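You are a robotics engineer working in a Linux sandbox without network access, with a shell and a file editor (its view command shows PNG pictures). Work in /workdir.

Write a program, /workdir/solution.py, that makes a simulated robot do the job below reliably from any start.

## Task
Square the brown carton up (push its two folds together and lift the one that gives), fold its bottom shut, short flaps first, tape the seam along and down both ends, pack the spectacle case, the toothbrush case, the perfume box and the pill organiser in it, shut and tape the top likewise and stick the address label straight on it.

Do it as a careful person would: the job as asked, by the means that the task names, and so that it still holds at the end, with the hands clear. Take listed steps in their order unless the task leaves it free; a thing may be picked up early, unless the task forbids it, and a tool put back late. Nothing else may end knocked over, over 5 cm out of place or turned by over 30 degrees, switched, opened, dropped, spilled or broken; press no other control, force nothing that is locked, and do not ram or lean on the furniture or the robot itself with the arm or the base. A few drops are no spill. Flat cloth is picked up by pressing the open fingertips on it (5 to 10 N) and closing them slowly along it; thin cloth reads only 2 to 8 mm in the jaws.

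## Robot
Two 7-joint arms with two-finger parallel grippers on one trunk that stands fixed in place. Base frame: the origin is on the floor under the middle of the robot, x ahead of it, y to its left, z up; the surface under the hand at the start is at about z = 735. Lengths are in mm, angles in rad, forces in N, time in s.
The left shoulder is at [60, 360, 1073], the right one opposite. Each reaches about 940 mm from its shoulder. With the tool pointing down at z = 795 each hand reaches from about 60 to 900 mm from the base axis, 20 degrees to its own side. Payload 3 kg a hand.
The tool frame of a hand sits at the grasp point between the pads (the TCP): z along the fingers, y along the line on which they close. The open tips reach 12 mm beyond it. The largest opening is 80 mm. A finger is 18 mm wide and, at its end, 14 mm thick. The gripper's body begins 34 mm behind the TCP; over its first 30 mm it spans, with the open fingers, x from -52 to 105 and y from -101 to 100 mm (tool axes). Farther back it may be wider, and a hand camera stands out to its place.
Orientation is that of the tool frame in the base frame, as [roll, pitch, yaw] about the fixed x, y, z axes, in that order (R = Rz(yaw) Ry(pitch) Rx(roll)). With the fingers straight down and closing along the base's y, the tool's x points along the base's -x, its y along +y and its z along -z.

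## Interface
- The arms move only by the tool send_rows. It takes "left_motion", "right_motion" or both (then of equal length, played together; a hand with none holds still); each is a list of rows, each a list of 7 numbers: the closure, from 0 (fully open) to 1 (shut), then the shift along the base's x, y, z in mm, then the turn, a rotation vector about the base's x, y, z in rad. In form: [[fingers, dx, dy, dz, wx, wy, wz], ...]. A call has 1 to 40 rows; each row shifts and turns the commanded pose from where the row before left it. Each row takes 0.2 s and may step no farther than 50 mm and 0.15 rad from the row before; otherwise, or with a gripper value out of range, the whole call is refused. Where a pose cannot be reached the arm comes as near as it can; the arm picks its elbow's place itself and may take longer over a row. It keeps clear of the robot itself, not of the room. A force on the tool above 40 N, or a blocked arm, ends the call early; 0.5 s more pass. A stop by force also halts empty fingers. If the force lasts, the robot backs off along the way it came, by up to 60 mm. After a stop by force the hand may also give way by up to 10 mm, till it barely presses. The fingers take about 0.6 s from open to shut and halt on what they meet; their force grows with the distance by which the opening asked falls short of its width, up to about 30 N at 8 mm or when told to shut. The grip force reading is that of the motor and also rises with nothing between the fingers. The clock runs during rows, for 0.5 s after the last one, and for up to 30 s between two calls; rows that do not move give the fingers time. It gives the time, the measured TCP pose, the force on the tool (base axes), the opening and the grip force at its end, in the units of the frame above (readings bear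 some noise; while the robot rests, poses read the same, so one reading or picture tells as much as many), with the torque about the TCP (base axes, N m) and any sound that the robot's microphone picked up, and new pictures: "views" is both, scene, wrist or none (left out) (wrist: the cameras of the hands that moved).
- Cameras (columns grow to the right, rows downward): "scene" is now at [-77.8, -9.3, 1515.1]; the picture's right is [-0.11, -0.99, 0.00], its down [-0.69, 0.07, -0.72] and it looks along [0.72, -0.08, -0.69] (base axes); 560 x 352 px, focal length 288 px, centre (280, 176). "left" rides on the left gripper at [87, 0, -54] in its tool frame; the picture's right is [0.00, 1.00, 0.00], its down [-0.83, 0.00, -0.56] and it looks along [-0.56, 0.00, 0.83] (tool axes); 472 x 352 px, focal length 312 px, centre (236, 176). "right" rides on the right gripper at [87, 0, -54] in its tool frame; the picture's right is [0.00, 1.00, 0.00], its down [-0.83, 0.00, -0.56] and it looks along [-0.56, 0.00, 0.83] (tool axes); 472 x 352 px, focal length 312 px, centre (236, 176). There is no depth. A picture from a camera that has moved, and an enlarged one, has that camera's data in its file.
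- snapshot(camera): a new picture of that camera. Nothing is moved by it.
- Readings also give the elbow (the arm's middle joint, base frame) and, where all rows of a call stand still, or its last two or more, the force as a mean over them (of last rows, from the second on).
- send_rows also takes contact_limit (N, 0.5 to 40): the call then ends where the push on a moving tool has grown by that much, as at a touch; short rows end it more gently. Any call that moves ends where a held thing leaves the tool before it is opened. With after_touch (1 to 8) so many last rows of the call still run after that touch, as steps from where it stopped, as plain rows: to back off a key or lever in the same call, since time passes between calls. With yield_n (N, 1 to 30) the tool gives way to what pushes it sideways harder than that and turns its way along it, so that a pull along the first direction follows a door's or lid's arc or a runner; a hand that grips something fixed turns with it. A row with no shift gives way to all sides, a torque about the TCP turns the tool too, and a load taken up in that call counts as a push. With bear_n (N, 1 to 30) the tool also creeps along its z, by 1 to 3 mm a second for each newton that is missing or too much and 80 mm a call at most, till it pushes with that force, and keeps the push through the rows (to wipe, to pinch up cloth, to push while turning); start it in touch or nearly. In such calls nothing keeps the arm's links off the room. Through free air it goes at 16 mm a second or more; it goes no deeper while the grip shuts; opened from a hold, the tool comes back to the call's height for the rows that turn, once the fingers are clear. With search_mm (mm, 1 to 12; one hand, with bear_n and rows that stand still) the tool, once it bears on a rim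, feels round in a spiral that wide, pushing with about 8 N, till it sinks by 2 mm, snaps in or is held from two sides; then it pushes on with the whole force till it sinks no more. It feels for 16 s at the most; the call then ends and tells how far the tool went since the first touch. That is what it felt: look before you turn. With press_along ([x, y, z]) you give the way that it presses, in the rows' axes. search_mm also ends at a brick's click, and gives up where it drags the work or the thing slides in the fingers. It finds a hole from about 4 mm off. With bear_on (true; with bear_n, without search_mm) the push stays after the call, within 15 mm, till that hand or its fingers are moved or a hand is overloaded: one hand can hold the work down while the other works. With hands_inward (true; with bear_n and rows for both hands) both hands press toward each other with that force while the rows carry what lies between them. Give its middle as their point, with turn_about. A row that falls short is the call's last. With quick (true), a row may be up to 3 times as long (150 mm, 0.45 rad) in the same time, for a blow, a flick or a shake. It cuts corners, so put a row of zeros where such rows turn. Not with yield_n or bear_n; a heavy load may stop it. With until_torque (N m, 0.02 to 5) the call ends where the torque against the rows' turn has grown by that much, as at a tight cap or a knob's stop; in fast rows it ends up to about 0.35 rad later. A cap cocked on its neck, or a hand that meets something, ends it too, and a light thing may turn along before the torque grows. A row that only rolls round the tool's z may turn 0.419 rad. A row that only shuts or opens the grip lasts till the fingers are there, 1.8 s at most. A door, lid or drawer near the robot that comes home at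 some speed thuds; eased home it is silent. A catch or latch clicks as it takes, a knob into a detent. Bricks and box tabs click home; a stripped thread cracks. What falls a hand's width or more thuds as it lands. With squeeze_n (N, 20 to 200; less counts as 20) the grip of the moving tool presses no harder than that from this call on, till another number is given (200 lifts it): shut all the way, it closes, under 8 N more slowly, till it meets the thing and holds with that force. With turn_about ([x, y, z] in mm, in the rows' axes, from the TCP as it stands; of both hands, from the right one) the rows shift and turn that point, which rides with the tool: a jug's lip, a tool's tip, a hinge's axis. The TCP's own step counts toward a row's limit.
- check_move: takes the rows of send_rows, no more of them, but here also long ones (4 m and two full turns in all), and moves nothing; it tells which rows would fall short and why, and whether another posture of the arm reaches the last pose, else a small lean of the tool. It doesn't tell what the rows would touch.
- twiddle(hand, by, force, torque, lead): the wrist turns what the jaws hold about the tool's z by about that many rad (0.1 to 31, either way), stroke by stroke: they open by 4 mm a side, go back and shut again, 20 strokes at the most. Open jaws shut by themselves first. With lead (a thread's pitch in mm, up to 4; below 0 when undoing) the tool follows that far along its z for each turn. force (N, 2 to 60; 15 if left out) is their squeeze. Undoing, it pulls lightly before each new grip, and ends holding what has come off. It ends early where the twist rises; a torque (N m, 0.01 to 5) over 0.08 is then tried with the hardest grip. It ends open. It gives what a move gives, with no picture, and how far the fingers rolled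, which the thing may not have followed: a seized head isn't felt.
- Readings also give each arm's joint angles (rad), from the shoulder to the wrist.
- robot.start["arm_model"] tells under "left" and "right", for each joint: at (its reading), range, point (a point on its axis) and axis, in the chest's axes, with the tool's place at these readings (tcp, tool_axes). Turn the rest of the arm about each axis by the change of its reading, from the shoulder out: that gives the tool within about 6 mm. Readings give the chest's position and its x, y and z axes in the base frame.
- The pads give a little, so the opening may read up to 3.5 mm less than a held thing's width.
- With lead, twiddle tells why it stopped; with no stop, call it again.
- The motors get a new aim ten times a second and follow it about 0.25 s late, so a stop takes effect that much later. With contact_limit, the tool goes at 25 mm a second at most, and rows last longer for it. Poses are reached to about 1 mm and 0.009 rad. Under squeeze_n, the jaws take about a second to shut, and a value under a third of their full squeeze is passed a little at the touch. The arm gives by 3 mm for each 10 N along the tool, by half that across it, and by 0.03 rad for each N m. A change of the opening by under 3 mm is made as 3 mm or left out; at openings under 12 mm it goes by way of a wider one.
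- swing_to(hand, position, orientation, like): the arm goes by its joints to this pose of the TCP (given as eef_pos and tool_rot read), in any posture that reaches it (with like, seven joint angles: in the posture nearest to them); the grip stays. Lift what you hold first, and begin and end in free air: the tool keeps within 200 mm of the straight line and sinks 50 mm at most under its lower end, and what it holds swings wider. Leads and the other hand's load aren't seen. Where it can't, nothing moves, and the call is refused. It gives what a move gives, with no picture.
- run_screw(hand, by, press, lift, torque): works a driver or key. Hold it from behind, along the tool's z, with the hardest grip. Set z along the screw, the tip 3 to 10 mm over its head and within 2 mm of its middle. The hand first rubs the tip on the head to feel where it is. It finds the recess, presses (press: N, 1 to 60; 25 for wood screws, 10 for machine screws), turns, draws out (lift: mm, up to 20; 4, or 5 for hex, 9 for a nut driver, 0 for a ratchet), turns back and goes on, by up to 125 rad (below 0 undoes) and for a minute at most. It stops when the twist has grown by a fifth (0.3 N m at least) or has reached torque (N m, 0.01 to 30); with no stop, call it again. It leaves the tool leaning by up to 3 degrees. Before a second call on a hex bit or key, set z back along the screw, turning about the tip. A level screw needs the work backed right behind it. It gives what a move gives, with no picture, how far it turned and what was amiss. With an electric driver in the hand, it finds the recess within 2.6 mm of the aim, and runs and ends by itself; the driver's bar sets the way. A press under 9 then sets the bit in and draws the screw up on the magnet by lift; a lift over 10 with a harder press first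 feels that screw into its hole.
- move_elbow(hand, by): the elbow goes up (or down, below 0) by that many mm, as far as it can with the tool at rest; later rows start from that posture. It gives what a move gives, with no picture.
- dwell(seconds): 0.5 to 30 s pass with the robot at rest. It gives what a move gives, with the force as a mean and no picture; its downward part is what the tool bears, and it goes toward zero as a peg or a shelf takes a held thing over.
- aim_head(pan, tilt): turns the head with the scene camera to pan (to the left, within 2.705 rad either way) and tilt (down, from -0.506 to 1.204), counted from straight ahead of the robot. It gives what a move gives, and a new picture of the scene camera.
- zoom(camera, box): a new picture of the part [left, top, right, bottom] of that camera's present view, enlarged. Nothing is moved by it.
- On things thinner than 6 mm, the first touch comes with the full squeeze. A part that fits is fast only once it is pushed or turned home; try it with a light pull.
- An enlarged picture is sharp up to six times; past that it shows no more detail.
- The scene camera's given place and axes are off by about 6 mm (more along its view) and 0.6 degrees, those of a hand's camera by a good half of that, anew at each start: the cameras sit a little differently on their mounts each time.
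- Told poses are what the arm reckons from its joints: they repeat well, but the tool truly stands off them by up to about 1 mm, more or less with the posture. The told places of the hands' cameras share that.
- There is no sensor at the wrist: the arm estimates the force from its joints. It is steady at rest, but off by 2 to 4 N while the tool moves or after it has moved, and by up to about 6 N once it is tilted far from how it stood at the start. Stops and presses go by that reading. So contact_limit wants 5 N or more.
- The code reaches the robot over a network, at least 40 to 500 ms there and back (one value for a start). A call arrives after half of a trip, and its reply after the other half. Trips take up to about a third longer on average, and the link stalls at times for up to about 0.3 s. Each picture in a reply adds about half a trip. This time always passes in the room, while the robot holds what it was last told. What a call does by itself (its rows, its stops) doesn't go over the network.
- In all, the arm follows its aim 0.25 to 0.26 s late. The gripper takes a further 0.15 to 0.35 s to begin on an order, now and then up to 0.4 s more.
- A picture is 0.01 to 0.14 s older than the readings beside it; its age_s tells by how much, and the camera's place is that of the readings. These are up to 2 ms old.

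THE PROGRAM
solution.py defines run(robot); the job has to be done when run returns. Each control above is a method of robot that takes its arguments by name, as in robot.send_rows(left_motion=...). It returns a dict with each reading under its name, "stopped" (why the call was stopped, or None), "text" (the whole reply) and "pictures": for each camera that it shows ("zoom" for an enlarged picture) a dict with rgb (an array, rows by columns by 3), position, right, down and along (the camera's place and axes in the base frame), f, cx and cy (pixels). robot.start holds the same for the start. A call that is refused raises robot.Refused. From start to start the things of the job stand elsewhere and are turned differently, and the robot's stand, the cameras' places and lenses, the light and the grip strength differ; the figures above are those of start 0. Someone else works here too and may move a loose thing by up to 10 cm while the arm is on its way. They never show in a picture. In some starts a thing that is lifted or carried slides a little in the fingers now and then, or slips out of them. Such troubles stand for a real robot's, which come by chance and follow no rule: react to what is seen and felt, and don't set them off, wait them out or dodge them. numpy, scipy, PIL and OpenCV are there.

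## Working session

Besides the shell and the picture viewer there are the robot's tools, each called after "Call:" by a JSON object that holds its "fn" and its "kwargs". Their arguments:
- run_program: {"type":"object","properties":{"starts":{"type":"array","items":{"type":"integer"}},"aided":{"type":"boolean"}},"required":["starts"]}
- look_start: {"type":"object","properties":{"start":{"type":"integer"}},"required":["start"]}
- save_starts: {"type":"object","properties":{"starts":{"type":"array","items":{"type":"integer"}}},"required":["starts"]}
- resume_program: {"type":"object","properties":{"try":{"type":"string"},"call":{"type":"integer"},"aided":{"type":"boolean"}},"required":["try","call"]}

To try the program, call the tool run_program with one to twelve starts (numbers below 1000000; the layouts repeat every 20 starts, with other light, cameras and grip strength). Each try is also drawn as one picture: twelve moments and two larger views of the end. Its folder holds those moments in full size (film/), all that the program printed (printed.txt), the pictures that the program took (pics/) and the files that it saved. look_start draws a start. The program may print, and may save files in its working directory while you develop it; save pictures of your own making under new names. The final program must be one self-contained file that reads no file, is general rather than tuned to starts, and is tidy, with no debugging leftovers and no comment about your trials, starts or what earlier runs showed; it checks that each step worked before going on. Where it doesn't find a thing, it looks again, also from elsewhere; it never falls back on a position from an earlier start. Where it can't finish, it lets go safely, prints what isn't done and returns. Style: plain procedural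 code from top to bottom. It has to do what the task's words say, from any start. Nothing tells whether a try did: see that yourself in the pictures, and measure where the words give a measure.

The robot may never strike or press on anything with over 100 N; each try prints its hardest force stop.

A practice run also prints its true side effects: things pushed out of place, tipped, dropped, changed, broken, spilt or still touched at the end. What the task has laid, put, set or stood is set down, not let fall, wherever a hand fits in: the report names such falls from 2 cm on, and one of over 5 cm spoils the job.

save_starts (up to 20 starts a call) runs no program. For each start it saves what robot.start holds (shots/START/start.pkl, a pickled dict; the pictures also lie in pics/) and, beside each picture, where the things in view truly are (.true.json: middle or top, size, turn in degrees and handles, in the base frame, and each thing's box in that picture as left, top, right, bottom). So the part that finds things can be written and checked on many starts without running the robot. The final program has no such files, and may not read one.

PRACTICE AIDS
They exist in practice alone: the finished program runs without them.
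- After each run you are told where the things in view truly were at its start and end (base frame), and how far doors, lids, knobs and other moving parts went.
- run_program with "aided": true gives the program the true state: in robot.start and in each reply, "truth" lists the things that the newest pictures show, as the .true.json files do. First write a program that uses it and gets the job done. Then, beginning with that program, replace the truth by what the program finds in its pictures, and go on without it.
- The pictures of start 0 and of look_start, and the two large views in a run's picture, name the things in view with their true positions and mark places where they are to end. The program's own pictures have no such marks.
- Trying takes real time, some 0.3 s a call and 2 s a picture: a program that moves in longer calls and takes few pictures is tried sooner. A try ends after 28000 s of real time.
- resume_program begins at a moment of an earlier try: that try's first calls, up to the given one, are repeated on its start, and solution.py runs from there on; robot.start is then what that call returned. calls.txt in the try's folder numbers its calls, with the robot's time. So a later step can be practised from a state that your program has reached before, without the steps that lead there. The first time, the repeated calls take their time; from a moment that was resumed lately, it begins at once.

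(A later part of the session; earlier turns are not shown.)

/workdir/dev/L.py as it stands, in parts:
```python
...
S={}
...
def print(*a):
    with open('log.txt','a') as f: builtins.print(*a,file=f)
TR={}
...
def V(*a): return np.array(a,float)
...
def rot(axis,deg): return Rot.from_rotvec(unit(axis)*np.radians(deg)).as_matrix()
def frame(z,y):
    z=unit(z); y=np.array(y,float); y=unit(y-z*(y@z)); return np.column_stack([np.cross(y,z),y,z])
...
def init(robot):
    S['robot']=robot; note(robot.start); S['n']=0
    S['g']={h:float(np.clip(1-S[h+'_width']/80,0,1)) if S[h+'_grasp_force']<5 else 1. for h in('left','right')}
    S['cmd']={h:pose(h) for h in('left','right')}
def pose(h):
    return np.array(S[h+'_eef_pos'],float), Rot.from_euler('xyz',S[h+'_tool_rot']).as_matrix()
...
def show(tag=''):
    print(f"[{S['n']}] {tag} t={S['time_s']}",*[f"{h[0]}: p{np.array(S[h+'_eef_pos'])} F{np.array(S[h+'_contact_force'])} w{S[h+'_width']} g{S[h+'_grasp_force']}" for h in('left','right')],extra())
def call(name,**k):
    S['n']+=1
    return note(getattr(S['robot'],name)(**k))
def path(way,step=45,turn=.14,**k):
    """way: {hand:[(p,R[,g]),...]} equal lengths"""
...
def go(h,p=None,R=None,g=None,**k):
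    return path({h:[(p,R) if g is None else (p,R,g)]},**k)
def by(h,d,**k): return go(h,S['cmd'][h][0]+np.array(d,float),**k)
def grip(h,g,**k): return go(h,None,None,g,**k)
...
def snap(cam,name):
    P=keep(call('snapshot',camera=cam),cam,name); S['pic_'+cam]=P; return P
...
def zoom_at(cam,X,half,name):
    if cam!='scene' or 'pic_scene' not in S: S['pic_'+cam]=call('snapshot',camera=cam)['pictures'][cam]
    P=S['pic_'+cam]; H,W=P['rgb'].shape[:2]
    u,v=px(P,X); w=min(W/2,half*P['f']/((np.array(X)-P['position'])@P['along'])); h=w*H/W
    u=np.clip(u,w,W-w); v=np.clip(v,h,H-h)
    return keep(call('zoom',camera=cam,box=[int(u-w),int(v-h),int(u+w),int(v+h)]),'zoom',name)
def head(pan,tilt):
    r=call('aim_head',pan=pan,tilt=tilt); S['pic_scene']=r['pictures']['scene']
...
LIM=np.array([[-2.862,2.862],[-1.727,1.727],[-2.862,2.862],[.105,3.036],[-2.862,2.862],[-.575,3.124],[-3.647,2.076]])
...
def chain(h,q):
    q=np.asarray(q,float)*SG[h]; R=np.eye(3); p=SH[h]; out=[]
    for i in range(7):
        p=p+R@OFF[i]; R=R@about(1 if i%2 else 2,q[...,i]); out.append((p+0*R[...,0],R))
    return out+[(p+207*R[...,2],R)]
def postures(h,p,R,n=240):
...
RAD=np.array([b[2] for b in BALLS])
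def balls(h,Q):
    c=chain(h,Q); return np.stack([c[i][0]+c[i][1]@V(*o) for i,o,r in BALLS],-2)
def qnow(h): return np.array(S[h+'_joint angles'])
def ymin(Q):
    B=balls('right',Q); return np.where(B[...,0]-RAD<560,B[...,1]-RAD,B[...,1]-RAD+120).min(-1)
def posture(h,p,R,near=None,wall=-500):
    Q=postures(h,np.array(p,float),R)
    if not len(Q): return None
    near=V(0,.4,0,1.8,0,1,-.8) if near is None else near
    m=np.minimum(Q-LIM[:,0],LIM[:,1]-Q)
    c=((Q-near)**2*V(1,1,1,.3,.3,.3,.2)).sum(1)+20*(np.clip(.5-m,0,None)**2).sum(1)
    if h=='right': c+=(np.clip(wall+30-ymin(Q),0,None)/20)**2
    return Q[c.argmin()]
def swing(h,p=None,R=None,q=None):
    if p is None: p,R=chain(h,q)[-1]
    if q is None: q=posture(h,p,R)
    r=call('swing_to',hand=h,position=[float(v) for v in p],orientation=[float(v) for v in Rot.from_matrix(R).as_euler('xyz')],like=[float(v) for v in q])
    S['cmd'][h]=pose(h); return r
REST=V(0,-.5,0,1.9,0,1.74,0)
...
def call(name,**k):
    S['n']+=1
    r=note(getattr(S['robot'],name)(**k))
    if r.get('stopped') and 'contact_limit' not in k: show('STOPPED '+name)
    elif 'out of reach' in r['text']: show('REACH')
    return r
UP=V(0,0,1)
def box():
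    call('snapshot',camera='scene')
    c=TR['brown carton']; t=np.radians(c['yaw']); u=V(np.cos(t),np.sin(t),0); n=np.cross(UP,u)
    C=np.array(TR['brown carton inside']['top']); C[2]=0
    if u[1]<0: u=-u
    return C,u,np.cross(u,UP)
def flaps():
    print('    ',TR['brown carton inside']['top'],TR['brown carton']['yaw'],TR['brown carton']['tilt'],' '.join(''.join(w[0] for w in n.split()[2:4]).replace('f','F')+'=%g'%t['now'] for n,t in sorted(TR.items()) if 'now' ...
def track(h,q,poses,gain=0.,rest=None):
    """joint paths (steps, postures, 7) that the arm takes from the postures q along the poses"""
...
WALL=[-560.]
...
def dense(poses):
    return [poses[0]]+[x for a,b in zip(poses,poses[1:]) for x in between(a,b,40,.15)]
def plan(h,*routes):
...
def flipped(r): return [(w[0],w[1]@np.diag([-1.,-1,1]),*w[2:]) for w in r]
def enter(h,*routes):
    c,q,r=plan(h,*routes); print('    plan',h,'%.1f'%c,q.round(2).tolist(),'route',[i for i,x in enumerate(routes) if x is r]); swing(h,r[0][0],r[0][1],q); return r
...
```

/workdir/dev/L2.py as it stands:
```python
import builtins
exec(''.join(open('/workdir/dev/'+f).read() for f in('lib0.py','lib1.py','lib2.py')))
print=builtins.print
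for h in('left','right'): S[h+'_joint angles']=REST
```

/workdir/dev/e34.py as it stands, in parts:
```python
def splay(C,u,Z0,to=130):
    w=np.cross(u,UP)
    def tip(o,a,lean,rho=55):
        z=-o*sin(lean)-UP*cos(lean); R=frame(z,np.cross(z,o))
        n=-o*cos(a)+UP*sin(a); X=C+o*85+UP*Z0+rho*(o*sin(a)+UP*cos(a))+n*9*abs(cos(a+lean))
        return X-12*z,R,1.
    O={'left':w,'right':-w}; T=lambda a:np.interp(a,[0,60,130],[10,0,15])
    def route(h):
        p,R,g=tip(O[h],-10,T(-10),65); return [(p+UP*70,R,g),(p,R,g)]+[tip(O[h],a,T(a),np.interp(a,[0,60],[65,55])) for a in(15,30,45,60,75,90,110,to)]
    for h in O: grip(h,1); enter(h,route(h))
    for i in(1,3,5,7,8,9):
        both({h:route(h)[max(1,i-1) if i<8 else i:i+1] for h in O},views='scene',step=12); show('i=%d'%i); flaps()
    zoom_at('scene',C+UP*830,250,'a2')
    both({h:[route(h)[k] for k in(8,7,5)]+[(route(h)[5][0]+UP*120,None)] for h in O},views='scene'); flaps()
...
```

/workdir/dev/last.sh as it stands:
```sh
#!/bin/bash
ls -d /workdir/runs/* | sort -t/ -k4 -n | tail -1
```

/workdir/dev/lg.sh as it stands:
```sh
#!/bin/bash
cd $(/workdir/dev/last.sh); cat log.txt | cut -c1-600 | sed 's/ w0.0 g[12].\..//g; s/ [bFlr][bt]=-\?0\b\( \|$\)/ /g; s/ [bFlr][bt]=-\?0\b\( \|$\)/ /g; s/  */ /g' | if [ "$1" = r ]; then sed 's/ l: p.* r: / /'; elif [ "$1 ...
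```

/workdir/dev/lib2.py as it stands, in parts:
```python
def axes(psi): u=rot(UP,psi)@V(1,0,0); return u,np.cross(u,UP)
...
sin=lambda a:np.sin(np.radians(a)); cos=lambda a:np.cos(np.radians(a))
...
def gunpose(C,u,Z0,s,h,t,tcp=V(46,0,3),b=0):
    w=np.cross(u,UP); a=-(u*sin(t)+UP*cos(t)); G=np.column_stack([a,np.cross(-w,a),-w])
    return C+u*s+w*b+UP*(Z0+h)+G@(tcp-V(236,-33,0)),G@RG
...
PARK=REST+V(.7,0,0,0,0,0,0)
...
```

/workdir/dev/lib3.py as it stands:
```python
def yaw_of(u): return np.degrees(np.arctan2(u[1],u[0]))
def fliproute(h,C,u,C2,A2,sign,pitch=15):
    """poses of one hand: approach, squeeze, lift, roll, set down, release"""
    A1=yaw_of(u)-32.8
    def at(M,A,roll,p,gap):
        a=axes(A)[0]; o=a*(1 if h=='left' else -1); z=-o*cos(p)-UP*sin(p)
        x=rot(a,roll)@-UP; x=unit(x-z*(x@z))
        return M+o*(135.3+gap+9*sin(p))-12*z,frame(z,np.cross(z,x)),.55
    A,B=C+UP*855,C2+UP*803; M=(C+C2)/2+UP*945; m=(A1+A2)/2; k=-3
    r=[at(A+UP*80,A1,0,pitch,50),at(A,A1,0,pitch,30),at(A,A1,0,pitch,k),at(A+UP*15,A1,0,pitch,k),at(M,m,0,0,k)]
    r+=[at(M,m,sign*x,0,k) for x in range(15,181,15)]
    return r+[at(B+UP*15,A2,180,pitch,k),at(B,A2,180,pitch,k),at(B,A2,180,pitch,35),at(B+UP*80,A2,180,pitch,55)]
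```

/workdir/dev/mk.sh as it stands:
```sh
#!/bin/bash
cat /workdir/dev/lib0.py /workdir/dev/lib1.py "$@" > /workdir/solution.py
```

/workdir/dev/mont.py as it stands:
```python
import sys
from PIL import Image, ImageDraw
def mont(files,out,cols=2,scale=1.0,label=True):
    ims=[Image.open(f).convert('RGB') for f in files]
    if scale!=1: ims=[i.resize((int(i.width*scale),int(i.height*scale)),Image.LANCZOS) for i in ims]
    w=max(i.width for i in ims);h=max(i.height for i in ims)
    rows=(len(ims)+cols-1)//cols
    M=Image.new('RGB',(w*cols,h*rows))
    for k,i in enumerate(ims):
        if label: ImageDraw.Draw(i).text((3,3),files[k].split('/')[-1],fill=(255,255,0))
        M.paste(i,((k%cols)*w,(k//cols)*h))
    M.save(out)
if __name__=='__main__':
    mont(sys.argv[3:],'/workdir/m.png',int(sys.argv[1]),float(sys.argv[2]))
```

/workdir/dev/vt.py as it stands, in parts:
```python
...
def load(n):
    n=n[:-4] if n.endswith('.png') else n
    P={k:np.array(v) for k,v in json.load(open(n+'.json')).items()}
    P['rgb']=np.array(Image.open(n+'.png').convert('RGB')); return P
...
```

```bash
cd /workdir; dev/lg.sh; cd $(dev/last.sh); python3 /workdir/dev/mont.py 3 0.9 a1.png a2.png a3.png
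```

```text
 [664.0, -53.0, 916.0] -55.0 90 
 plan left 1.6 [-0.39, 0.59, 0.52, 1.95, 1.29, 1.1, -2.41] route [0]
 plan right 1.4 [-0.23, 0.61, 0.1, 1.81, 1.22, 1.45, -2.41] route [0]
[8] 2 t=345.0 l: p[656.9 125.5 858.5] F[-2.6 2.1 2.1] w36.0 g0.0 r: p[ 670.3 -231.1 858.4] F[-3.1 -0.3 -3.8] w36.0 g0.1 
 [664.0, -53.0, 916.0] -55.0 90 bw=90.1 Fb=90.2 lb=90 lt=1.3 lw=89.9 rb=90 rw=89.9
[9] 3 t=347.6 l: p[658.3 96. 858.5] F[-4.2 9.6 1. ] w36.3 g1.2 r: p[ 670.3 -202.3 857.9] F[-2.4 -6.3 -3.5] w36.3 g0.9 
 [664.0, -53.0, 916.0] -55.0 90 bb=90.3 bw=90.1 Fb=90.2 lb=90 lt=1.3 lw=89.9 rb=90 rw=89.9
[10] 5 t=350.6 l: p[657.9 94.3 944.7] F[-3. 9.2 0.9] w36.6 g1.4 r: p[ 669.7 -199.8 944.1] F[-2.4 -7.6 -7.6] w36.6 g0.8 
 [664.0, -52.0, 1006.0] -55.0 90 bb=90.3 bw=90.1 Fb=90.2 lb=90 lt=1.3 lw=89.9 rb=90 rw=89.9
[11] 11 t=353.8 l: p[658.3 94.3 944.5] F[-2.3 8.1 0.8] w36.3 g1.7 r: p[ 670.2 -199.7 944. ] F[-3.1 -6.2 -6.8] w36.6 g2.1 
 [726.0, -50.0, 944.0] -88.0 147 bb=90.2 bw=90.1 lb=90 lt=1.3 lw=89.9 rb=90 rw=89.9
[14] 17 t=357.5 l: p[658.7 94.3 944.7] F[-4.1 8.1 -0.1] w36.6 g1.5 r: p[ 669.4 -199.7 944.6] F[-3.6 -7. -6.3] w36.6 g2.2 
 [664.0, -52.0, 883.0] -121.0 90 bb=90.2 bw=90.1 lb=90 lt=1.3 lw=89.9 rb=90 rw=89.9
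[15] 18 t=360.9 l: p[658.5 96.3 820.4] F[-1.5 9.4 -0.1] w36.6 g1.9 r: p[ 669.3 -201.4 821.6] F[-4.2 -6.9 -4.1] w36.6 g2.2 
 [664.0, -52.0, 883.0] -121.0 90 bb=90.2 bt=1.3 bw=90.2 lb=89.9 lt=1.3 lw=89.8 rb=89.9 rw=89.8
[16] 19 t=362.6 l: p[658.8 96.4 807.6] F[-2.9 9.2 2.2] w36.6 g1.8 r: p[ 669.8 -200.8 807.6] F[-4.8 -6.3 -2.2] w36.6 g2.5 
 [664.0, -52.0, 883.0] -121.0 90 bb=90.2 bt=1.3 bw=90.2 lb=89.9 lt=1.3 lw=89.8 rb=89.9 rw=89.8
[17] 21 t=366.6 l: p[655.4 149.9 887.1] F[-1.9 3.4 -0.5] w36.0 g0.1 r: p[ 671.9 -255.3 886.6] F[-3.6 -0.5 -3.2] w36.0 g0.1 
 [664.0, -52.0, 883.0] -121.0 90 bt=1.3 bw=90.2 lb=89.9 lt=1.3 lw=89.8 rb=89.9 rw=89.8
 [664.0, -52.0, 883.0] -121.0 90 
 plan right 0.2 [0.51, 0.36, 0.08, 1.83, -0.04, 0.95, -0.42] route [3]
 [664.0, -52.0, 883.0] -55.0 90 
 plan left 149.3 [0.88, 1.01, -0.82, 0.93, 0.81, 1.54, -2.3] route [0]
 plan right 0.1 [0.31, 0.21, 0.15, 2.08, -0.01, 0.68, -0.16] route [0]
    ~~~~~^^^^^^^^^^^
  File "solution.py", line 289, in splay
    for h in O: grip(h,1); enter(h,route(h))
                           ~~~~~^^^^^^^^^^^^
  File "solution.py", line 201, in enter
    c,q,r=plan(h,*routes); print('    plan',h,'%.1f'%c,q.round(2).tolist(),'route',[i for i,x in enumerate(routes) if x is r]); swing(h,r[0][0],r[0][1],q); return rTraceback (most recent call last):
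  File "/workdir/dev/mont.py", line 14, in <module>
    mont(sys.argv[3:],'/workdir/m.png',int(sys.argv[1]),float(sys.argv[2]))
    ~~~~^^^^^^^^^^^^^^^^^^^^^^^^^^^^^^^^^^^^^^^^^^^^^^^^^^^^^^^^^^^^^^^^^^^
  File "/workdir/dev/mont.py", line 4, in mont
    ims=[Image.open(f).convert('RGB') for f in files]
         ~~~~~~~~~~^^^
    fp = builtins.open(filename, "rb")
FileNotFoundError: [Errno 2] No such file or directory: 'a2.png'
```

View /workdir/m.png

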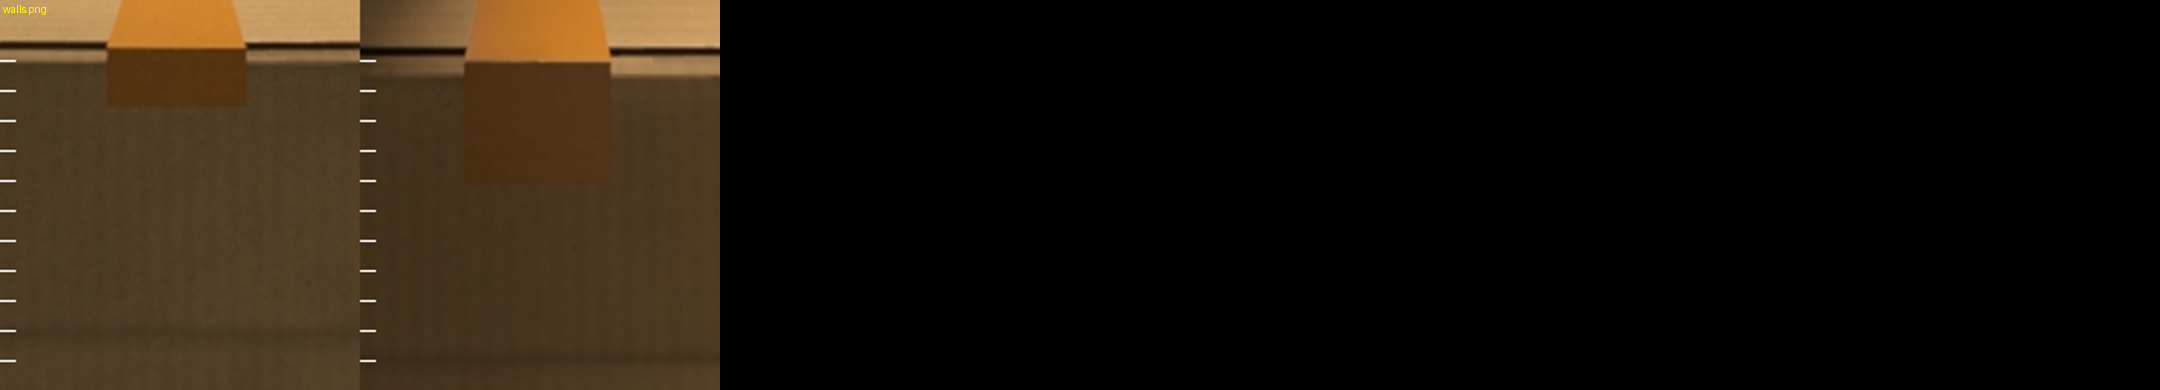

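```bash
cd /workdir; cat > dev/e35.py <<'E'
def run(robot):
    global RG
    init(robot); WALL[0]=-520
    swing('left',q=PARK); swing('right',q=REST); head(-.2,.72)
    u,w=axes(125); C=V(640,0,0)
    for pitch,a in((28,46),(28,57),(28,65),(40,55),(12,60)):
        snap('scene','x'); g=TR['red tape gun']
        RG=frame(V(sin(pitch),0,-cos(pitch)),V(0,-1,0))
        G=rot(UP,g['yaw']); Hd=np.array(g['handles'][0]); R=G@RG; P=Hd+G@V(a,0,0)
        grip('right',.58); enter('right',[(P+UP*150-G[:,0]*8,R),(P,R)])
        go('right',P+UP*30-G[:,0]*8,R,step=20); go('right',P-UP*8-G[:,0]*8,R,contact_limit=6,step=2); z=pose('right')[0][2]; by('right',UP*1+G[:,0]*8,step=3)
        grip('right',1); tcp=G.T@(pose('right')[0]-Hd); print('pitch',pitch,'a',a,'tcp',tcp,'grip',S['right_grasp_force'],S['right_width']); back=pose('right')
        by('right',[0,0,10],step=3); by('right',[0,0,300],step=25)
        gp=lambda h,t:gunpose(C,u,742,0,h,t,tcp)
        enter('right',[gp(150,0),gp(40,-35),gp(0,-35),gp(40,45),gp(0,45)])
        for t in(-35,45):
            path({'right':[gp(60,t),gp(24,t)]},step=20); out=[]; T0=S['right_ft_torque']@w
            for h in(20,16,13,10,7,4,0,-4):
                go('right',*gp(h,t),step=3); out.append('%.2f/%.1f'%(S['right_ft_torque']@w-T0,S['right_width']))
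            go('right',*gp(60,t),step=10); print('  t',t,'T0 %.2f'%T0,*out,'after',S['right_width'])
        go('right',*gp(150,0)); enter('right',[(back[0]+UP*250,R),back]); go('right',back[0]+UP*14,R,step=25); go('right',back[0]-UP*6,R,contact_limit=6,step=2); grip('right',.4); by('right',UP*150); swing('right',q=REST)
E
dev/mk.sh dev/lib2.py dev/lib3.py dev/e35.py
```

```text
(no output)
```

Call:
{"fn": "run_program", "kwargs": {"starts": [16], "aided": true}}

```text
start 16: the program crashed; ended at 87 s after 50 calls; force stops 0; side effects: lp gun is still touched; picture: runs/051_start16/film.png
truly, at the start (base frame, mm): brown carton middle [737.0, 53.0, 737.0], turned -90.0 degrees; spectacle case middle [622.0, 313.0, 752.0], turned -88.0 degrees; brown carton inside top [692.0, 53.0, 823.0], turned -90.0 degrees; toothbrush case middle [692.0, -372.0, 748.0], turned -92.0 degrees; perfume box middle [729.0, 304.0, 753.0], turned 129.0 degrees; pill organiser middle [603.0, -428.0, 746.0], turned 126.0 degrees; address label middle [837.0, 313.0, 810.0], turned -90.0 degrees; brown carton back bottom flap middle [643.0, -117.0, 747.0], turned to 0.0 degrees (shut 90.0, open 0.0); brown carton back wall middle [737.0, -117.0, 747.0], turned to 178.0 degrees (shut 90.0, open 0.0); brown carton back top flap middle [831.0, -117.0, 747.0], turned to 0.0 degrees (shut 90.0, open 0.0); brown carton left bottom flap middle [647.0, 88.0, 744.0], turned to 0.0 degrees (shut 90.0, open 0.0); brown carton front bottom flap middle [643.0, 53.0, 737.0], turned to 0.0 degrees (shut 90.0, open 0.0); red tape gun middle [846.0, -396.0, 764.0], turned -80.0 degrees; brown carton left wall middle [737.0, 88.0, 744.0], turned to 2.0 degrees (shut 90.0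, open 0.0); label feeder middle [863.0, 313.0, 772.0], turned -90.0 degrees
truly, at the end (base frame, mm): brown carton middle [737.0, 53.0, 737.0], turned -90.0 degrees; spectacle case middle [622.0, 313.0, 752.0], turned -88.0 degrees; brown carton inside top [692.0, 53.0, 823.0], turned -90.0 degrees; toothbrush case middle [692.0, -372.0, 748.0], turned -92.0 degrees; perfume box middle [729.0, 304.0, 753.0], turned 129.0 degrees; pill organiser middle [603.0, -428.0, 746.0], turned 126.0 degrees; address label middle [837.0, 313.0, 810.0], turned -90.0 degrees; red tape gun middle [848.0, -404.0, 1073.0], turned -80.0 degrees; pack of tie-on tags middle [1052.0, -382.0, 752.0], turned -87.0 degrees; brown carton right wall middle [737.0, -152.0, 740.0], turned to 2.0 degrees (shut 90.0, open 0.0); brown carton back top flap middle [831.0, -117.0, 747.0], turned to 0.0 degrees (shut 90.0, open 0.0); brown carton back wall middle [737.0, -117.0, 747.0], turned to 178.0 degrees (shut 90.0, open 0.0); brown carton right bottom flap middle [647.0, -152.0, 740.0], turned to -0.1 degrees (shut 90.0, open 0.0); pack of rubber bands middle [1082.0, -522.0, 752.0], turned -87.0 degrees; brown carton back bottom flap middle [643.0, -117.0, 746.0], turned to 0.4 degrees (shut 90.0, open 0.0)
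truly, parts that move: brown carton back bottom flap turns from 90 (shut) to 0 (open) degrees: 0 at the start, 0 to 0.5 on the way, 0.4 at the end; brown carton back wall turns from 90 (shut) to 0 (open) degrees: 178 at the start, 178 to 178 on the way, 178 at the end; brown carton back top flap turns from 90 (shut) to 0 (open) degrees: 0 at the start, 0 to 0 on the way, 0 at the end; brown carton left bottom flap turns from 90 (shut) to 0 (open) degrees: 0 at the start, 0 to 0.4 on the way, 0.3 at the end; brown carton front bottom flap turns from 90 (shut) to 0 (open) degrees: 0 at the start, 0 to 0 on the way, 0 at the end; brown carton left wall turns from 90 (shut) to 0 (open) degrees: 2 at the start, 2 to 2 on the way, 2 at the end; brown carton front top flap turns from 90 (shut) to 0 (open) degrees: 0 at the start, 0 to 0 on the way, 0 at the end; brown carton left top flap turns from 90 (shut) to 0 (open) degrees: 0 at the start, 0 to 0 on the way, 0 at the end
Traceback (most recent call last):
  File "solution.py", line 294, in run
    enter('right',[gp(150,0),gp(40,-35),gp(0,-35),gp(40,45),gp(0,45)])
    ~~~~~^^^^^^^^^^^^^^^^^^^^^^^^^^^^^^^^^^^^^^^^^^^^^^^^^^^^^^^^^^^^^
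  File "solution.py", line 201, in enter
    c,q,r=plan(h,*routes); print('    plan',h,'%.1f'%c,q.round(2).tolist(),'route',[i for i,x in enumerate(routes) if x is r]); swing(h,r[0][0],r[0][1],q); return r
                                                                                                                                ~~~~~^^^^^^^^^^^^^^^^^^^^^
  File "solution.py", line 144, in swing
    r=call('swing_to',hand=h,position=[float(v) for v in p],orientation=[float(v) for v in Rot.from_matrix(R).as_euler('xyz')],like=[float(v) for v in q])
  File "solution.py", line 151, in call
    r=note(getattr(S['robot'],name)(**k))
           ~~~~~~~~~~~~~~~~~~~~~~~~^^^^^
Refused: it found no way there; nothing moved
```

```bash
cd /workdir; dev/lg.sh r | grep -v plan
```

```text
pitch 28 a 46 tcp [46.5 0.2 1.3] grip 21.0 22.0
 t -35 T0 -0.65 0.10/22.0 0.15/22.0 0.55/22.0 1.01/22.0 1.01/22.3 0.96/22.6 0.97/22.9 0.93/22.9 after 22.0
 t 45 T0 0.40 -0.09/22.0 -0.71/22.0 -1.05/22.0 -1.03/22.3 -1.26/22.9 -1.19/23.2 -1.21/23.8 -1.23/24.4 after 22.0
pitch 28 a 57 tcp [55.6 0.9 -4.1] grip 20.6 22.0
    ~~~~~^^^^^^^^^^^^^^^^^^^^^^^^^^^^^^^^^^^^^^^^^^^^^^^^^^^^^^^^^^^^^
  File "solution.py", line 201, in enter
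                                                                                                                                ~~~~~^^^^^^^^^^^^^^^^^^^^^
  File "solution.py", line 144, in swing
    r=call('swing_to',hand=h,position=[float(v) for v in p],orientation=[float(v) for v in Rot.from_matrix(R).as_euler('xyz')],like=[float(v) for v in q])
```

```bash
cd /workdir; dev/lg.sh r | grep plan; cat runs/051_start16/calls.txt | tail -12 | cut -c1-150
```

```text
 plan right 0.7 [0.13, 0.84, -0.01, 1.24, -0.54, 1.1, -1.36] route [0]
 plan right 7.4 [1.84, 1.07, -1.56, 2.08, 2.24, 0.77, -1.41] route [0]
 plan right 1.0 [0.36, 0.77, -0.37, 1.17, -0.25, 1.2, -1.57] route [0]
 plan right 0.7 [0.08, 0.85, 0.03, 1.23, -0.58, 1.1, -1.36] route [0]
 plan right 8.6 [1.82, 1.1, -1.55, 2.07, 2.27, 0.78, -1.41] route [0]
    c,q,r=plan(h,*routes); print('    plan',h,'%.1f'%c,q.round(2).tolist(),'route',[i for i,x in enumerate(routes) if x is r]); swing(h,r[0][0],r[0][1],q); return r
38 65.1 s send_rows
39 66.5 s send_rows
40 69.4 s swing_to
41 69.5 s snapshot
42 70.8 s send_rows
43 73.8 s swing_to
44 75.5 s send_rows
45 79.9 s send_rows
46 81.1 s send_rows
47 82.3 s send_rows
48 83.7 s send_rows
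49 86.7 s send_rows
```

View /workdir/runs/051_start16/film.png

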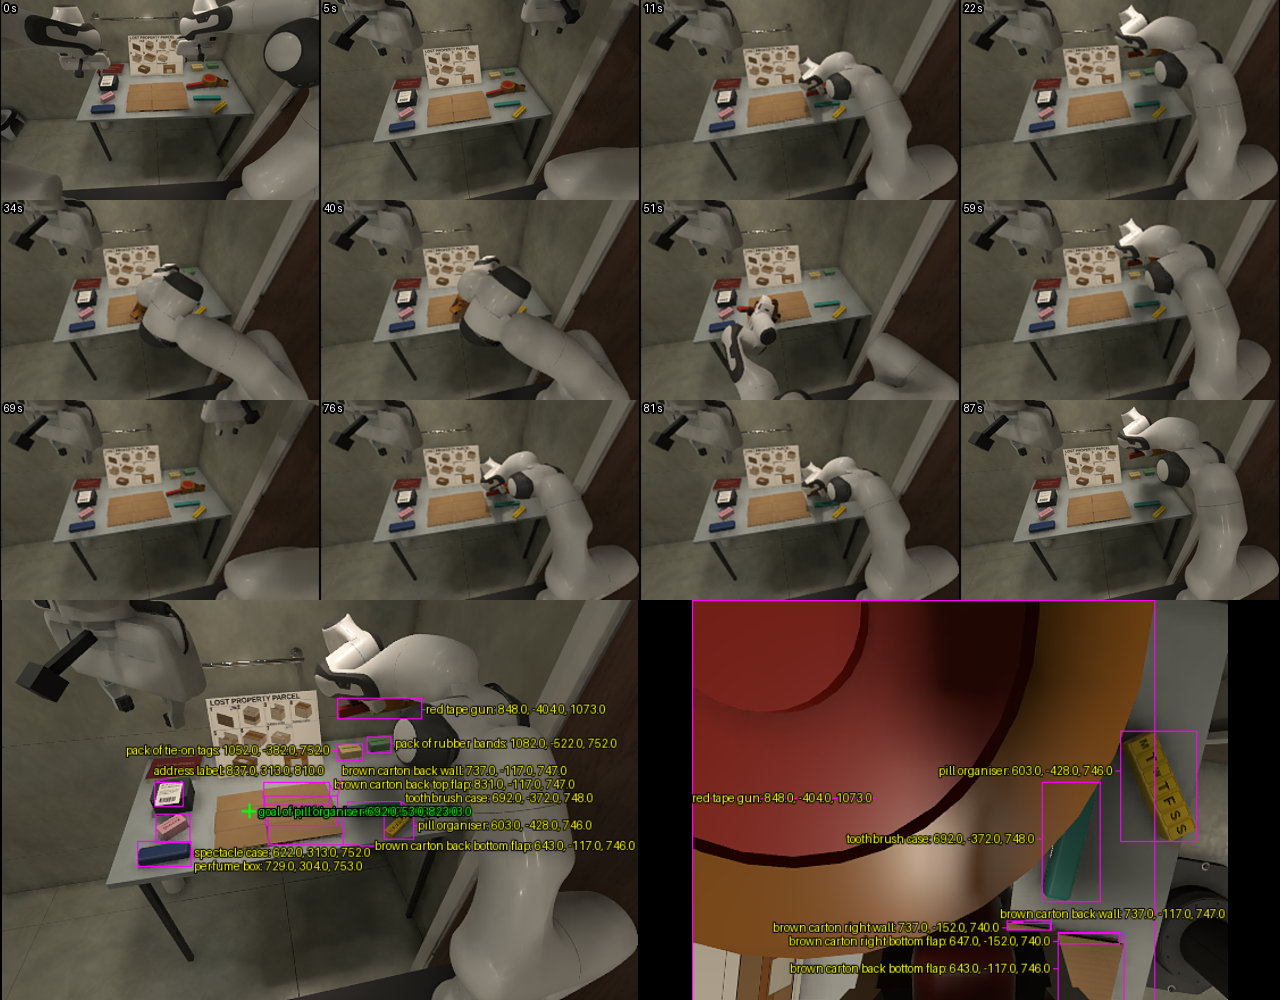

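```bash
cd /workdir; cat >> dev/lib3.py <<'E'
swing0=swing
def swing(h,p=None,R=None,q=None,depth=0):
    if q is None: q=posture(h,p,R)
    try: return swing0(h,p,R,q)
    except S['robot'].Refused:
        if depth>2: raise
        print('    split',depth); swing(h,q=(qnow(h)+q)/2,depth=depth+1); return swing(h,p,R,q,depth+1)
E
sed -i 's/((28,46),(28,57),(28,65),(40,55),(12,60))/((28,57),(28,65),(42,55),(12,60))/' dev/e35.py; dev/mk.sh dev/lib2.py dev/lib3.py dev/e35.py
```

```text
(no output)
```

Call:
{"fn": "run_program", "kwargs": {"starts": [16], "aided": true}}

```text
start 16: the program ran to its end; ended at 266 s after 157 calls; force stops 0; side effects: none; picture: runs/052_start16/film.png
truly, at the start (base frame, mm): brown carton middle [737.0, 53.0, 737.0], turned -90.0 degrees; spectacle case middle [622.0, 313.0, 752.0], turned -88.0 degrees; brown carton inside top [692.0, 53.0, 823.0], turned -90.0 degrees; toothbrush case middle [692.0, -372.0, 748.0], turned -92.0 degrees; perfume box middle [729.0, 304.0, 753.0], turned 129.0 degrees; pill organiser middle [603.0, -428.0, 746.0], turned 126.0 degrees; address label middle [837.0, 313.0, 810.0], turned -90.0 degrees; brown carton back bottom flap middle [643.0, -117.0, 747.0], turned to 0.0 degrees (shut 90.0, open 0.0); brown carton back wall middle [737.0, -117.0, 747.0], turned to 178.0 degrees (shut 90.0, open 0.0); brown carton back top flap middle [831.0, -117.0, 747.0], turned to 0.0 degrees (shut 90.0, open 0.0); brown carton left bottom flap middle [647.0, 88.0, 744.0], turned to 0.0 degrees (shut 90.0, open 0.0); brown carton front bottom flap middle [643.0, 53.0, 737.0], turned to 0.0 degrees (shut 90.0, open 0.0); red tape gun middle [846.0, -396.0, 764.0], turned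 -80.0 degrees; brown carton left wall middle [737.0, 88.0, 744.0], turned to 2.0 degrees (shut 90.0, open 0.0); label feeder middle [863.0, 313.0, 772.0], turned -90.0 degrees
truly, at the end (base frame, mm): brown carton middle [737.0, 53.0, 737.0], turned -90.0 degrees; spectacle case middle [622.0, 313.0, 752.0], turned -88.0 degrees; brown carton inside top [692.0, 53.0, 824.0], turned -90.0 degrees; toothbrush case middle [692.0, -372.0, 748.0], turned -92.0 degrees; perfume box middle [729.0, 304.0, 753.0], turned 129.0 degrees; pill organiser middle [603.0, -428.0, 746.0], turned 126.0 degrees; address label middle [837.0, 313.0, 810.0], turned -90.0 degrees
truly, parts that move: brown carton back bottom flap turns from 90 (shut) to 0 (open) degrees: 0 at the start, 0 to 0.5 on the way, 0.3 at the end; brown carton back wall turns from 90 (shut) to 0 (open) degrees: 178 at the start, 178 to 178 on the way, 178 at the end; brown carton back top flap turns from 90 (shut) to 0 (open) degrees: 0 at the start, 0 to 0 on the way, 0 at the end; brown carton left bottom flap turns from 90 (shut) to 0 (open) degrees: 0 at the start, 0 to 0.4 on the way, 0.3 at the end; brown carton front bottom flap turns from 90 (shut) to 0 (open) degrees: 0 at the start, 0 to 0 on the way, -0 at the end; brown carton left wall turns from 90 (shut) to 0 (open) degrees: 2 at the start, 2 to 2 on the way, 2 at the end; brown carton front top flap turns from 90 (shut) to 0 (open) degrees: 0 at the start, 0 to 0 on the way, 0 at the end; brown carton left top flap turns from 90 (shut) to 0 (open) degrees: 0 at the start, 0 to 0 on the way, 0 at the end
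```

```bash
cd /workdir; dev/lg.sh r | grep -v plan
```

```text
pitch 28 a 57 tcp [55.2 0.9 -4.1] grip 21.1 22.0
 t -35 T0 -0.39 0.35/22.0 0.76/22.0 0.78/22.6 0.75/22.6 0.75/22.6 0.74/22.9 0.74/23.2 0.75/23.8 after 22.0
 t 45 T0 -0.01 -0.49/22.0 -0.65/22.0 -0.64/22.6 -0.73/23.2 -0.82/23.5 -0.80/23.8 -0.84/24.4 -1.02/25.2 after 22.0
pitch 28 a 65 tcp [64.8 0.5 0.7] grip 21.3 22.0
 t -35 T0 -0.27 -0.14/22.0 0.37/22.0 0.55/22.3 0.61/22.6 0.61/22.9 0.62/22.9 0.57/23.2 0.39/23.8 after 22.0
 t 45 T0 0.09 -0.02/22.0 -0.63/22.0 -0.86/22.0 -0.92/22.3 -0.96/22.9 -1.07/23.2 -1.16/23.8 -1.30/24.4 after 22.0
pitch 42 a 55 tcp [54.5 0.5 16.3] grip 21.0 22.0
 t -35 T0 -0.53 0.21/22.0 0.67/22.0 0.85/22.3 0.82/22.9 0.89/22.9 0.87/22.9 0.89/23.2 0.65/23.8 after 22.0
 t 45 T0 0.25 -0.31/22.0 -0.70/22.0 -1.06/22.0 -1.07/22.6 -0.94/23.2 -1.05/23.8 -1.04/24.4 -1.10/25.2 after 22.0
 split 0
 split 1
pitch 12 a 60 tcp [59.7 0.1 -7.7] grip 21.4 22.0
 t -35 T0 -0.38 -0.12/22.0 0.04/22.0 0.53/22.0 0.53/22.6 0.59/22.6 0.59/22.9 0.56/23.2 0.37/23.5 after 22.0
[139] REACH t=237.8 p[678. -41.6 934.2] F[-1. -1.6 -5.1] w22.0 g20.7 right hand out of reach, approached as far as the arm can: row 4 (row 4: joint 5 at its end (1 is at the shoulder); short by 5.0 mm and 0.035 rad)
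 t 45 T0 -0.18 -0.00/22.0 0.04/22.0 0.25/22.0 0.44/22.3 0.52/22.9 0.67/23.5 0.62/24.4 0.53/25.2 after 22.0
 split 0
```

```bash
cd /workdir; cat > /tmp/a.py <<'E'
exec(open('/workdir/dev/L2.py').read()); exec(open('/workdir/dev/lib3.py').read())
WALL[0]=-530
def route(C,u,Z0,tcp,T):
    W=[(-160,70,0),(-150,-60,0),(-128,-60,0),(-129,7,0),(-60,11,0),(60,11,20),(115,11,T-25),(129,7,T-8),(128,-10,T),(128,-62,T),(165,-50,T-10),(165,60,T-20)]
    return [gunpose(C,u,Z0,*x,tcp) for x in W]
for pitch,tcp in((28,V(64,0,0)),(42,V(64,0,16))):
  RG=frame(V(sin(pitch),0,-cos(pitch)),V(0,-1,0))
  for Z0 in(921.5,839.5):
    print('pitch',pitch,'Z0',Z0)
    for psi in(105,115,125,135):
        out=[]
        for C in((680,-60),(680,-130),(680,-200),(740,-60),(740,-130),(740,-200)):
            C3=V(*C,0); u=axes(psi)[0]; r=route(C3,u,Z0,tcp,76); P=dense(r); Q=postures('right',*P[0],n=80)
            if not len(Q): out.append('   none      '); continue
            T=track('right',Q,P); miss=np.linalg.norm(chain('right',T)[-1][0]-np.array([p for p,R in P])[:,None],axis=-1)
            B=balls('right',T)[...,:11,:]; m=np.minimum(T-LIM[:,0],LIM[:,1]-T).min((0,2))
            body=(np.hypot(B[...,0]+20,B[...,1])-RAD[:11]).min((0,2))
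            c=miss.max(0)**2+np.clip(.35-m,0,None)*30+np.clip(190-body,0,None)/15+np.clip(.3-T[...,5].min(0),0,None)*8+np.clip(-500-ymin(T).min(0),0,None)/10
            i=c.argmin(); out.append('%4.1f m%.1f b%3d q%4.1f'%(min(c[i],99),m[i],body[i],T[:,i,5].min()))
        print(psi,*out,sep=' | ')
E
python3 /tmp/a.py
```

```text
pitch 28 Z0 921.5
105 | 14.7 m0.4 b249 q 0.2 | 18.8 m0.5 b287 q 0.2 | 22.0 m0.5 b309 q-0.1 | 12.7 m0.5 b258 q 0.3 | 15.2 m0.4 b277 q-0.1 | 18.7 m0.5 b315 q-0.1
115 | 15.1 m0.5 b260 q-0.0 | 18.7 m0.5 b292 q-0.0 | 26.4 m0.2 b-14 q-0.4 | 13.6 m0.5 b278 q 0.1 | 23.1 m0.4 b285 q-0.2 | 19.9 m0.4 b342 q 0.2
125 | 28.4 m0.1 b-14 q-0.5 | 19.8 m0.4 b250 q 0.1 | 22.3 m0.3 b238 q 0.3 | 14.8 m0.4 b289 q 0.1 | 18.3 m0.3 b308 q 0.1 | 23.5 m0.3 b298 q 0.1
135 | 18.9 m0.3 b219 q-0.0 | 23.3 m0.2 b207 q 0.2 | 28.1 m0.1 b214 q 0.1 | 17.8 m0.3 b277 q-0.0 | 24.1 m0.1 b267 q 0.2 | 32.3 m-0.1 b272 q 0.4
pitch 28 Z0 839.5
105 | 18.6 m0.3 b254 q 0.3 | 21.7 m0.3 b308 q 0.3 | 23.1 m0.4 b347 q 0.3 | 14.0 m0.3 b248 q 0.2 | 17.6 m0.4 b309 q 0.2 | 21.2 m0.4 b360 q 0.2
115 | 17.5 m0.4 b287 q 0.1 | 20.7 m0.3 b315 q 0.1 | 24.8 m0.3 b292 q-0.1 | 14.5 m0.4 b274 q-0.1 | 17.7 m0.4 b326 q-0.1 | 23.8 m0.2 b350 q 0.0
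125 | 18.4 m0.3 b277 q-0.0 | 24.7 m0.2 b250 q 0.1 | 29.7 m0.1 b238 q 0.1 | 18.1 m0.3 b314 q 0.0 | 25.9 m0.1 b308 q 0.2 | 29.9 m0.1 b298 q-0.0
135 | 25.4 m0.1 b219 q 0.2 | 31.8 m-0.1 b207 q 0.2 | 38.9 m-0.4 b-44 q 0.1 | 25.8 m0.1 b277 q-0.0 | 31.4 m-0.1 b267 q 0.2 | 38.2 m-0.2 b272 q 0.1
pitch 42 Z0 921.5
105 |  6.4 m0.4 b153 q-0.2 |  7.1 m0.4 b205 q-0.2 | 19.0 m0.8 b282 q 0.2 |  6.4 m0.5 b146 q-0.1 |  8.8 m0.5 b178 q-0.1 | 11.1 m0.5 b186 q-0.1
115 | 10.4 m0.5 b141 q-0.1 | 10.2 m0.5 b 99 q-0.0 | 20.4 m0.6 b283 q 0.4 |  9.1 m0.6 b179 q 0.0 | 11.3 m0.6 b181 q 0.0 | 14.3 m0.6 b194 q-0.0
125 | 11.6 m0.6 b195 q 0.0 | 15.6 m0.5 b232 q-0.0 | 21.3 m0.4 b234 q 0.6 |  9.3 m0.7 b187 q 0.1 | 13.0 m0.6 b189 q 0.0 | 16.4 m0.5 b188 q-0.1
135 | 12.5 m0.5 b191 q-0.0 | 18.4 m0.4 b194 q 0.5 | 24.5 m0.4 b119 q 0.3 | 10.7 m0.6 b179 q 0.0 | 15.0 m0.4 b253 q 0.3 | 18.8 m0.3 b249 q 0.4
pitch 42 Z0 839.5
105 |  9.5 m0.3 b181 q-0.0 | 14.1 m0.5 b232 q-0.1 | 19.6 m0.5 b270 q-0.1 | 12.4 m0.3 b162 q-0.1 | 14.0 m0.6 b233 q 0.0 | 17.5 m0.3 b227 q-0.2
115 | 14.0 m0.5 b194 q-0.0 | 18.0 m0.7 b275 q 0.2 | 21.0 m0.6 b286 q 0.1 | 12.0 m0.6 b206 q 0.0 | 15.2 m0.5 b186 q-0.1 | 18.1 m0.6 b309 q 0.2
125 | 14.8 m0.5 b200 q-0.0 | 18.1 m0.6 b256 q 0.1 | 20.8 m0.4 b234 q 0.4 | 12.0 m0.6 b186 q 0.0 | 15.9 m0.6 b254 q 0.0 | 18.7 m0.4 b293 q 0.2
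135 | 15.5 m0.5 b219 q 0.1 | 18.1 m0.4 b194 q 0.3 | 20.8 m0.3 b189 q 0.2 | 12.6 m0.4 b257 q 0.1 | 16.1 m0.3 b253 q 0.2 | 22.0 m0.2 b249 q 0.3
```

```bash
cd /workdir; sed -n '160,170p' runs/050_start14/calls.txt | cut -c1-100; python3 - <<'E'
import json,glob
T=json.load(open(glob.glob('/workdir/shots/14/**/*scene.true.json',recursive=True)[0]))
T=T['things'] if isinstance(T,dict) else T
for t in T:
    if 'flap' not in t['name'] and 'wall' not in t['name']: print(t)
E
```

```text
160 366.6 s send_rows
161 369.5 s swing_to
162 372.3 s swing_to
163 372.5 s snapshot
164 374.1 s send_rows
165 376.5 s swing_to
166 377.9 s send_rows
167 379.4 s send_rows
168 383.2 s send_rows
169 384.9 s send_rows
170 386.0 s send_rows
{'name': 'brown carton', 'centre': [713.0, -28.0, 737.0], 'size': [240.0, 101.0, 4.0], 'yaw': -93.0, 'tilt': 0, 'foot_top_z': [735.0, 738.0]}
{'name': 'spectacle case', 'centre': [615.0, 276.0, 752.0], 'size': [145.0, 52.0, 34.0], 'yaw': 95.0, 'tilt': 0, 'foot_top_z': [735.0, 769.0], 'box': [167, 186, 209, 204]}
{'name': 'brown carton inside', 'top': [668.0, -26.0, 823.0], 'size': [228.0, 158.0], 'yaw': -93.0}
{'name': 'toothbrush case', 'centre': [673.0, -465.0, 748.0], 'size': [185.0, 32.0, 26.0], 'yaw': -82.0, 'tilt': 0, 'foot_top_z': [735.0, 761.0], 'box': [357, 170, 403, 184]}
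{'name': 'perfume box', 'centre': [703.0, 228.0, 753.0], 'size': [85.0, 45.0, 36.0], 'yaw': -72.0, 'tilt': 0, 'foot_top_z': [735.0, 771.0], 'box': [192, 168, 217, 187]}
{'name': 'pill organiser', 'centre': [591.0, -396.0, 746.0], 'size': [125.0, 34.0, 22.0], 'yaw': 77.0, 'tilt': 0, 'foot_top_z': [735.0, 757.0], 'box': [352, 186, 387, 200]}
{'name': 'address label', 'centre': [814.0, 200.0, 810.0], 'size': [76.0, 114.0, 0.0], 'yaw': -93.0, 'tilt': 0, 'foot_top_z': [809.0, 811.0], 'box': [201, 139, 224, 157]}
{'name': 'label feeder', 'centre': [840.0, 199.0, 772.0], 'size': [120.0, 118.0, 75.0], 'yaw': -93.0, 'tilt': 0, 'foot_top_z': [735.0, 810.0], 'box': [197, 136, 232, 165]}
```

```bash
cd /workdir; python3 - <<'E'
s=open('dev/e34.py').read()
s=s[:s.index('def run')].replace("O={'left':w,'right':-w}","w=w*np.sign(w[1]); O={'left':w,'right':-w}")
s+='''
def reyaw2(C,u,C2,psi2,Z0):
    psi=yaw_of(u); opts={}
    for h in('left','right'):
        routes=[]
        for turn in((psi2-psi)%180,(psi2-psi)%180-180):
            if abs(turn)>100: continue
            for side in(1,-1):
                def at(s,dz=0):
                    uu,w=axes(psi+turn*s); return (C+(C2-C)*s+uu*side*121.7+UP*(Z0+50+dz),frame(-UP,uu))
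                r=[at(0,70)]+[at(s) for s in np.linspace(0,1,9)]+[at(1,70)]; routes+=[r,flipped(r)]
        opts[h]=(plan(h,*routes)[0],routes)
    h=min(opts,key=lambda h:opts[h][0]); grip(h,.4); r=enter(h,*opts[h][1])
    go(h,*r[1],step=20); grip(h,1); path({h:r[2:-1]},step=15,turn=.08); show('dragged'); grip(h,.4); go(h,*r[-1]); swing(h,q=REST)
def pack(h,name,C,u,lane,lean,depth):
    snap('scene','x'); t=TR[name]; L,Wd,H=t['size']; a=axes(t['yaw'])[0]; w=np.cross(u,UP); routes=[]
    P=V(*t['centre'][:2],735+H-depth+12); o=w*np.sign(lane); z=o*sin(lean)-UP*cos(lean)
    low=(42+(85-abs(lane))*sin(lean))/cos(lean)
    for s1 in(1,-1):
        for s2 in(1,-1):
            R=frame(-UP,np.cross(-UP,a*s1)); R2=frame(z,np.cross(z,u*s2)); X=C+w*lane-u*s2*10+UP*(839.5-low)-12*z
            hi=lambda p:V(p[0],p[1],1000)
            routes.append([(P+UP*100,R),(P,R),(hi(P),R),(hi(X),R2),(X+UP*25,R2),(X,R2)])
    grip(h,1-(Wd+24)/80); r=enter(h,*routes); go(h,*r[1],step=25); call('dwell',seconds=.5); f0=S[h+'_contact_force'][2]
    grip(h,1,squeeze_n=20); by(h,UP*20,step=10); call('dwell',seconds=.5); print(name,'width',S[h+'_width'],'grip',S[h+'_grasp_force'],'weight',f0-S[h+'_contact_force'][2])
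    path({h:r[2:5]},step=35); go(h,r[5][0]-UP*3,step=3,contact_limit=6,views='scene'); show('down'); print('   ',TR[name]['centre'],TR[name]['tilt'],'short of',pose(h)[0][2]-r[5][0][2])
    grip(h,1-(Wd+8)/80,squeeze_n=200); go(h,r[3][0],step=25); swing(h,q=REST); snap('scene','x')
    d=np.array(TR[name]['centre'])-C; print('    ->',d@u,d@w,d[2],TR[name]['yaw'],TR[name]['tilt']); flaps()
def run(robot):
    init(robot); WALL[0]=-560
    C,u,v=box(); flaps(); splay(C,u,839.5)
    for h in('left','right'): swing(h,q=REST)
    zoom_at('scene',C+UP*830,250,'a3'); C,u,v=box(); flaps()
    pack('left','spectacle case',C,u,38,20,12); pack('left','perfume box',C,u,-42,20,12)
    pack('right','toothbrush case',C,u,38,12,14); pack('right','pill organiser',C,u,-42,12,13)
    zoom_at('scene',C+UP*830,250,'a4'); C,u,v=box(); reyaw2(C,u,V(700,-130,0),125,839.5); C,u,v=box(); flaps(); zoom_at('scene',C+UP*830,250,'a5')
'''
open('dev/e36.py','w').write(s)
E
dev/mk.sh dev/lib2.py dev/lib3.py dev/e36.py
```

```text
(no output)
```

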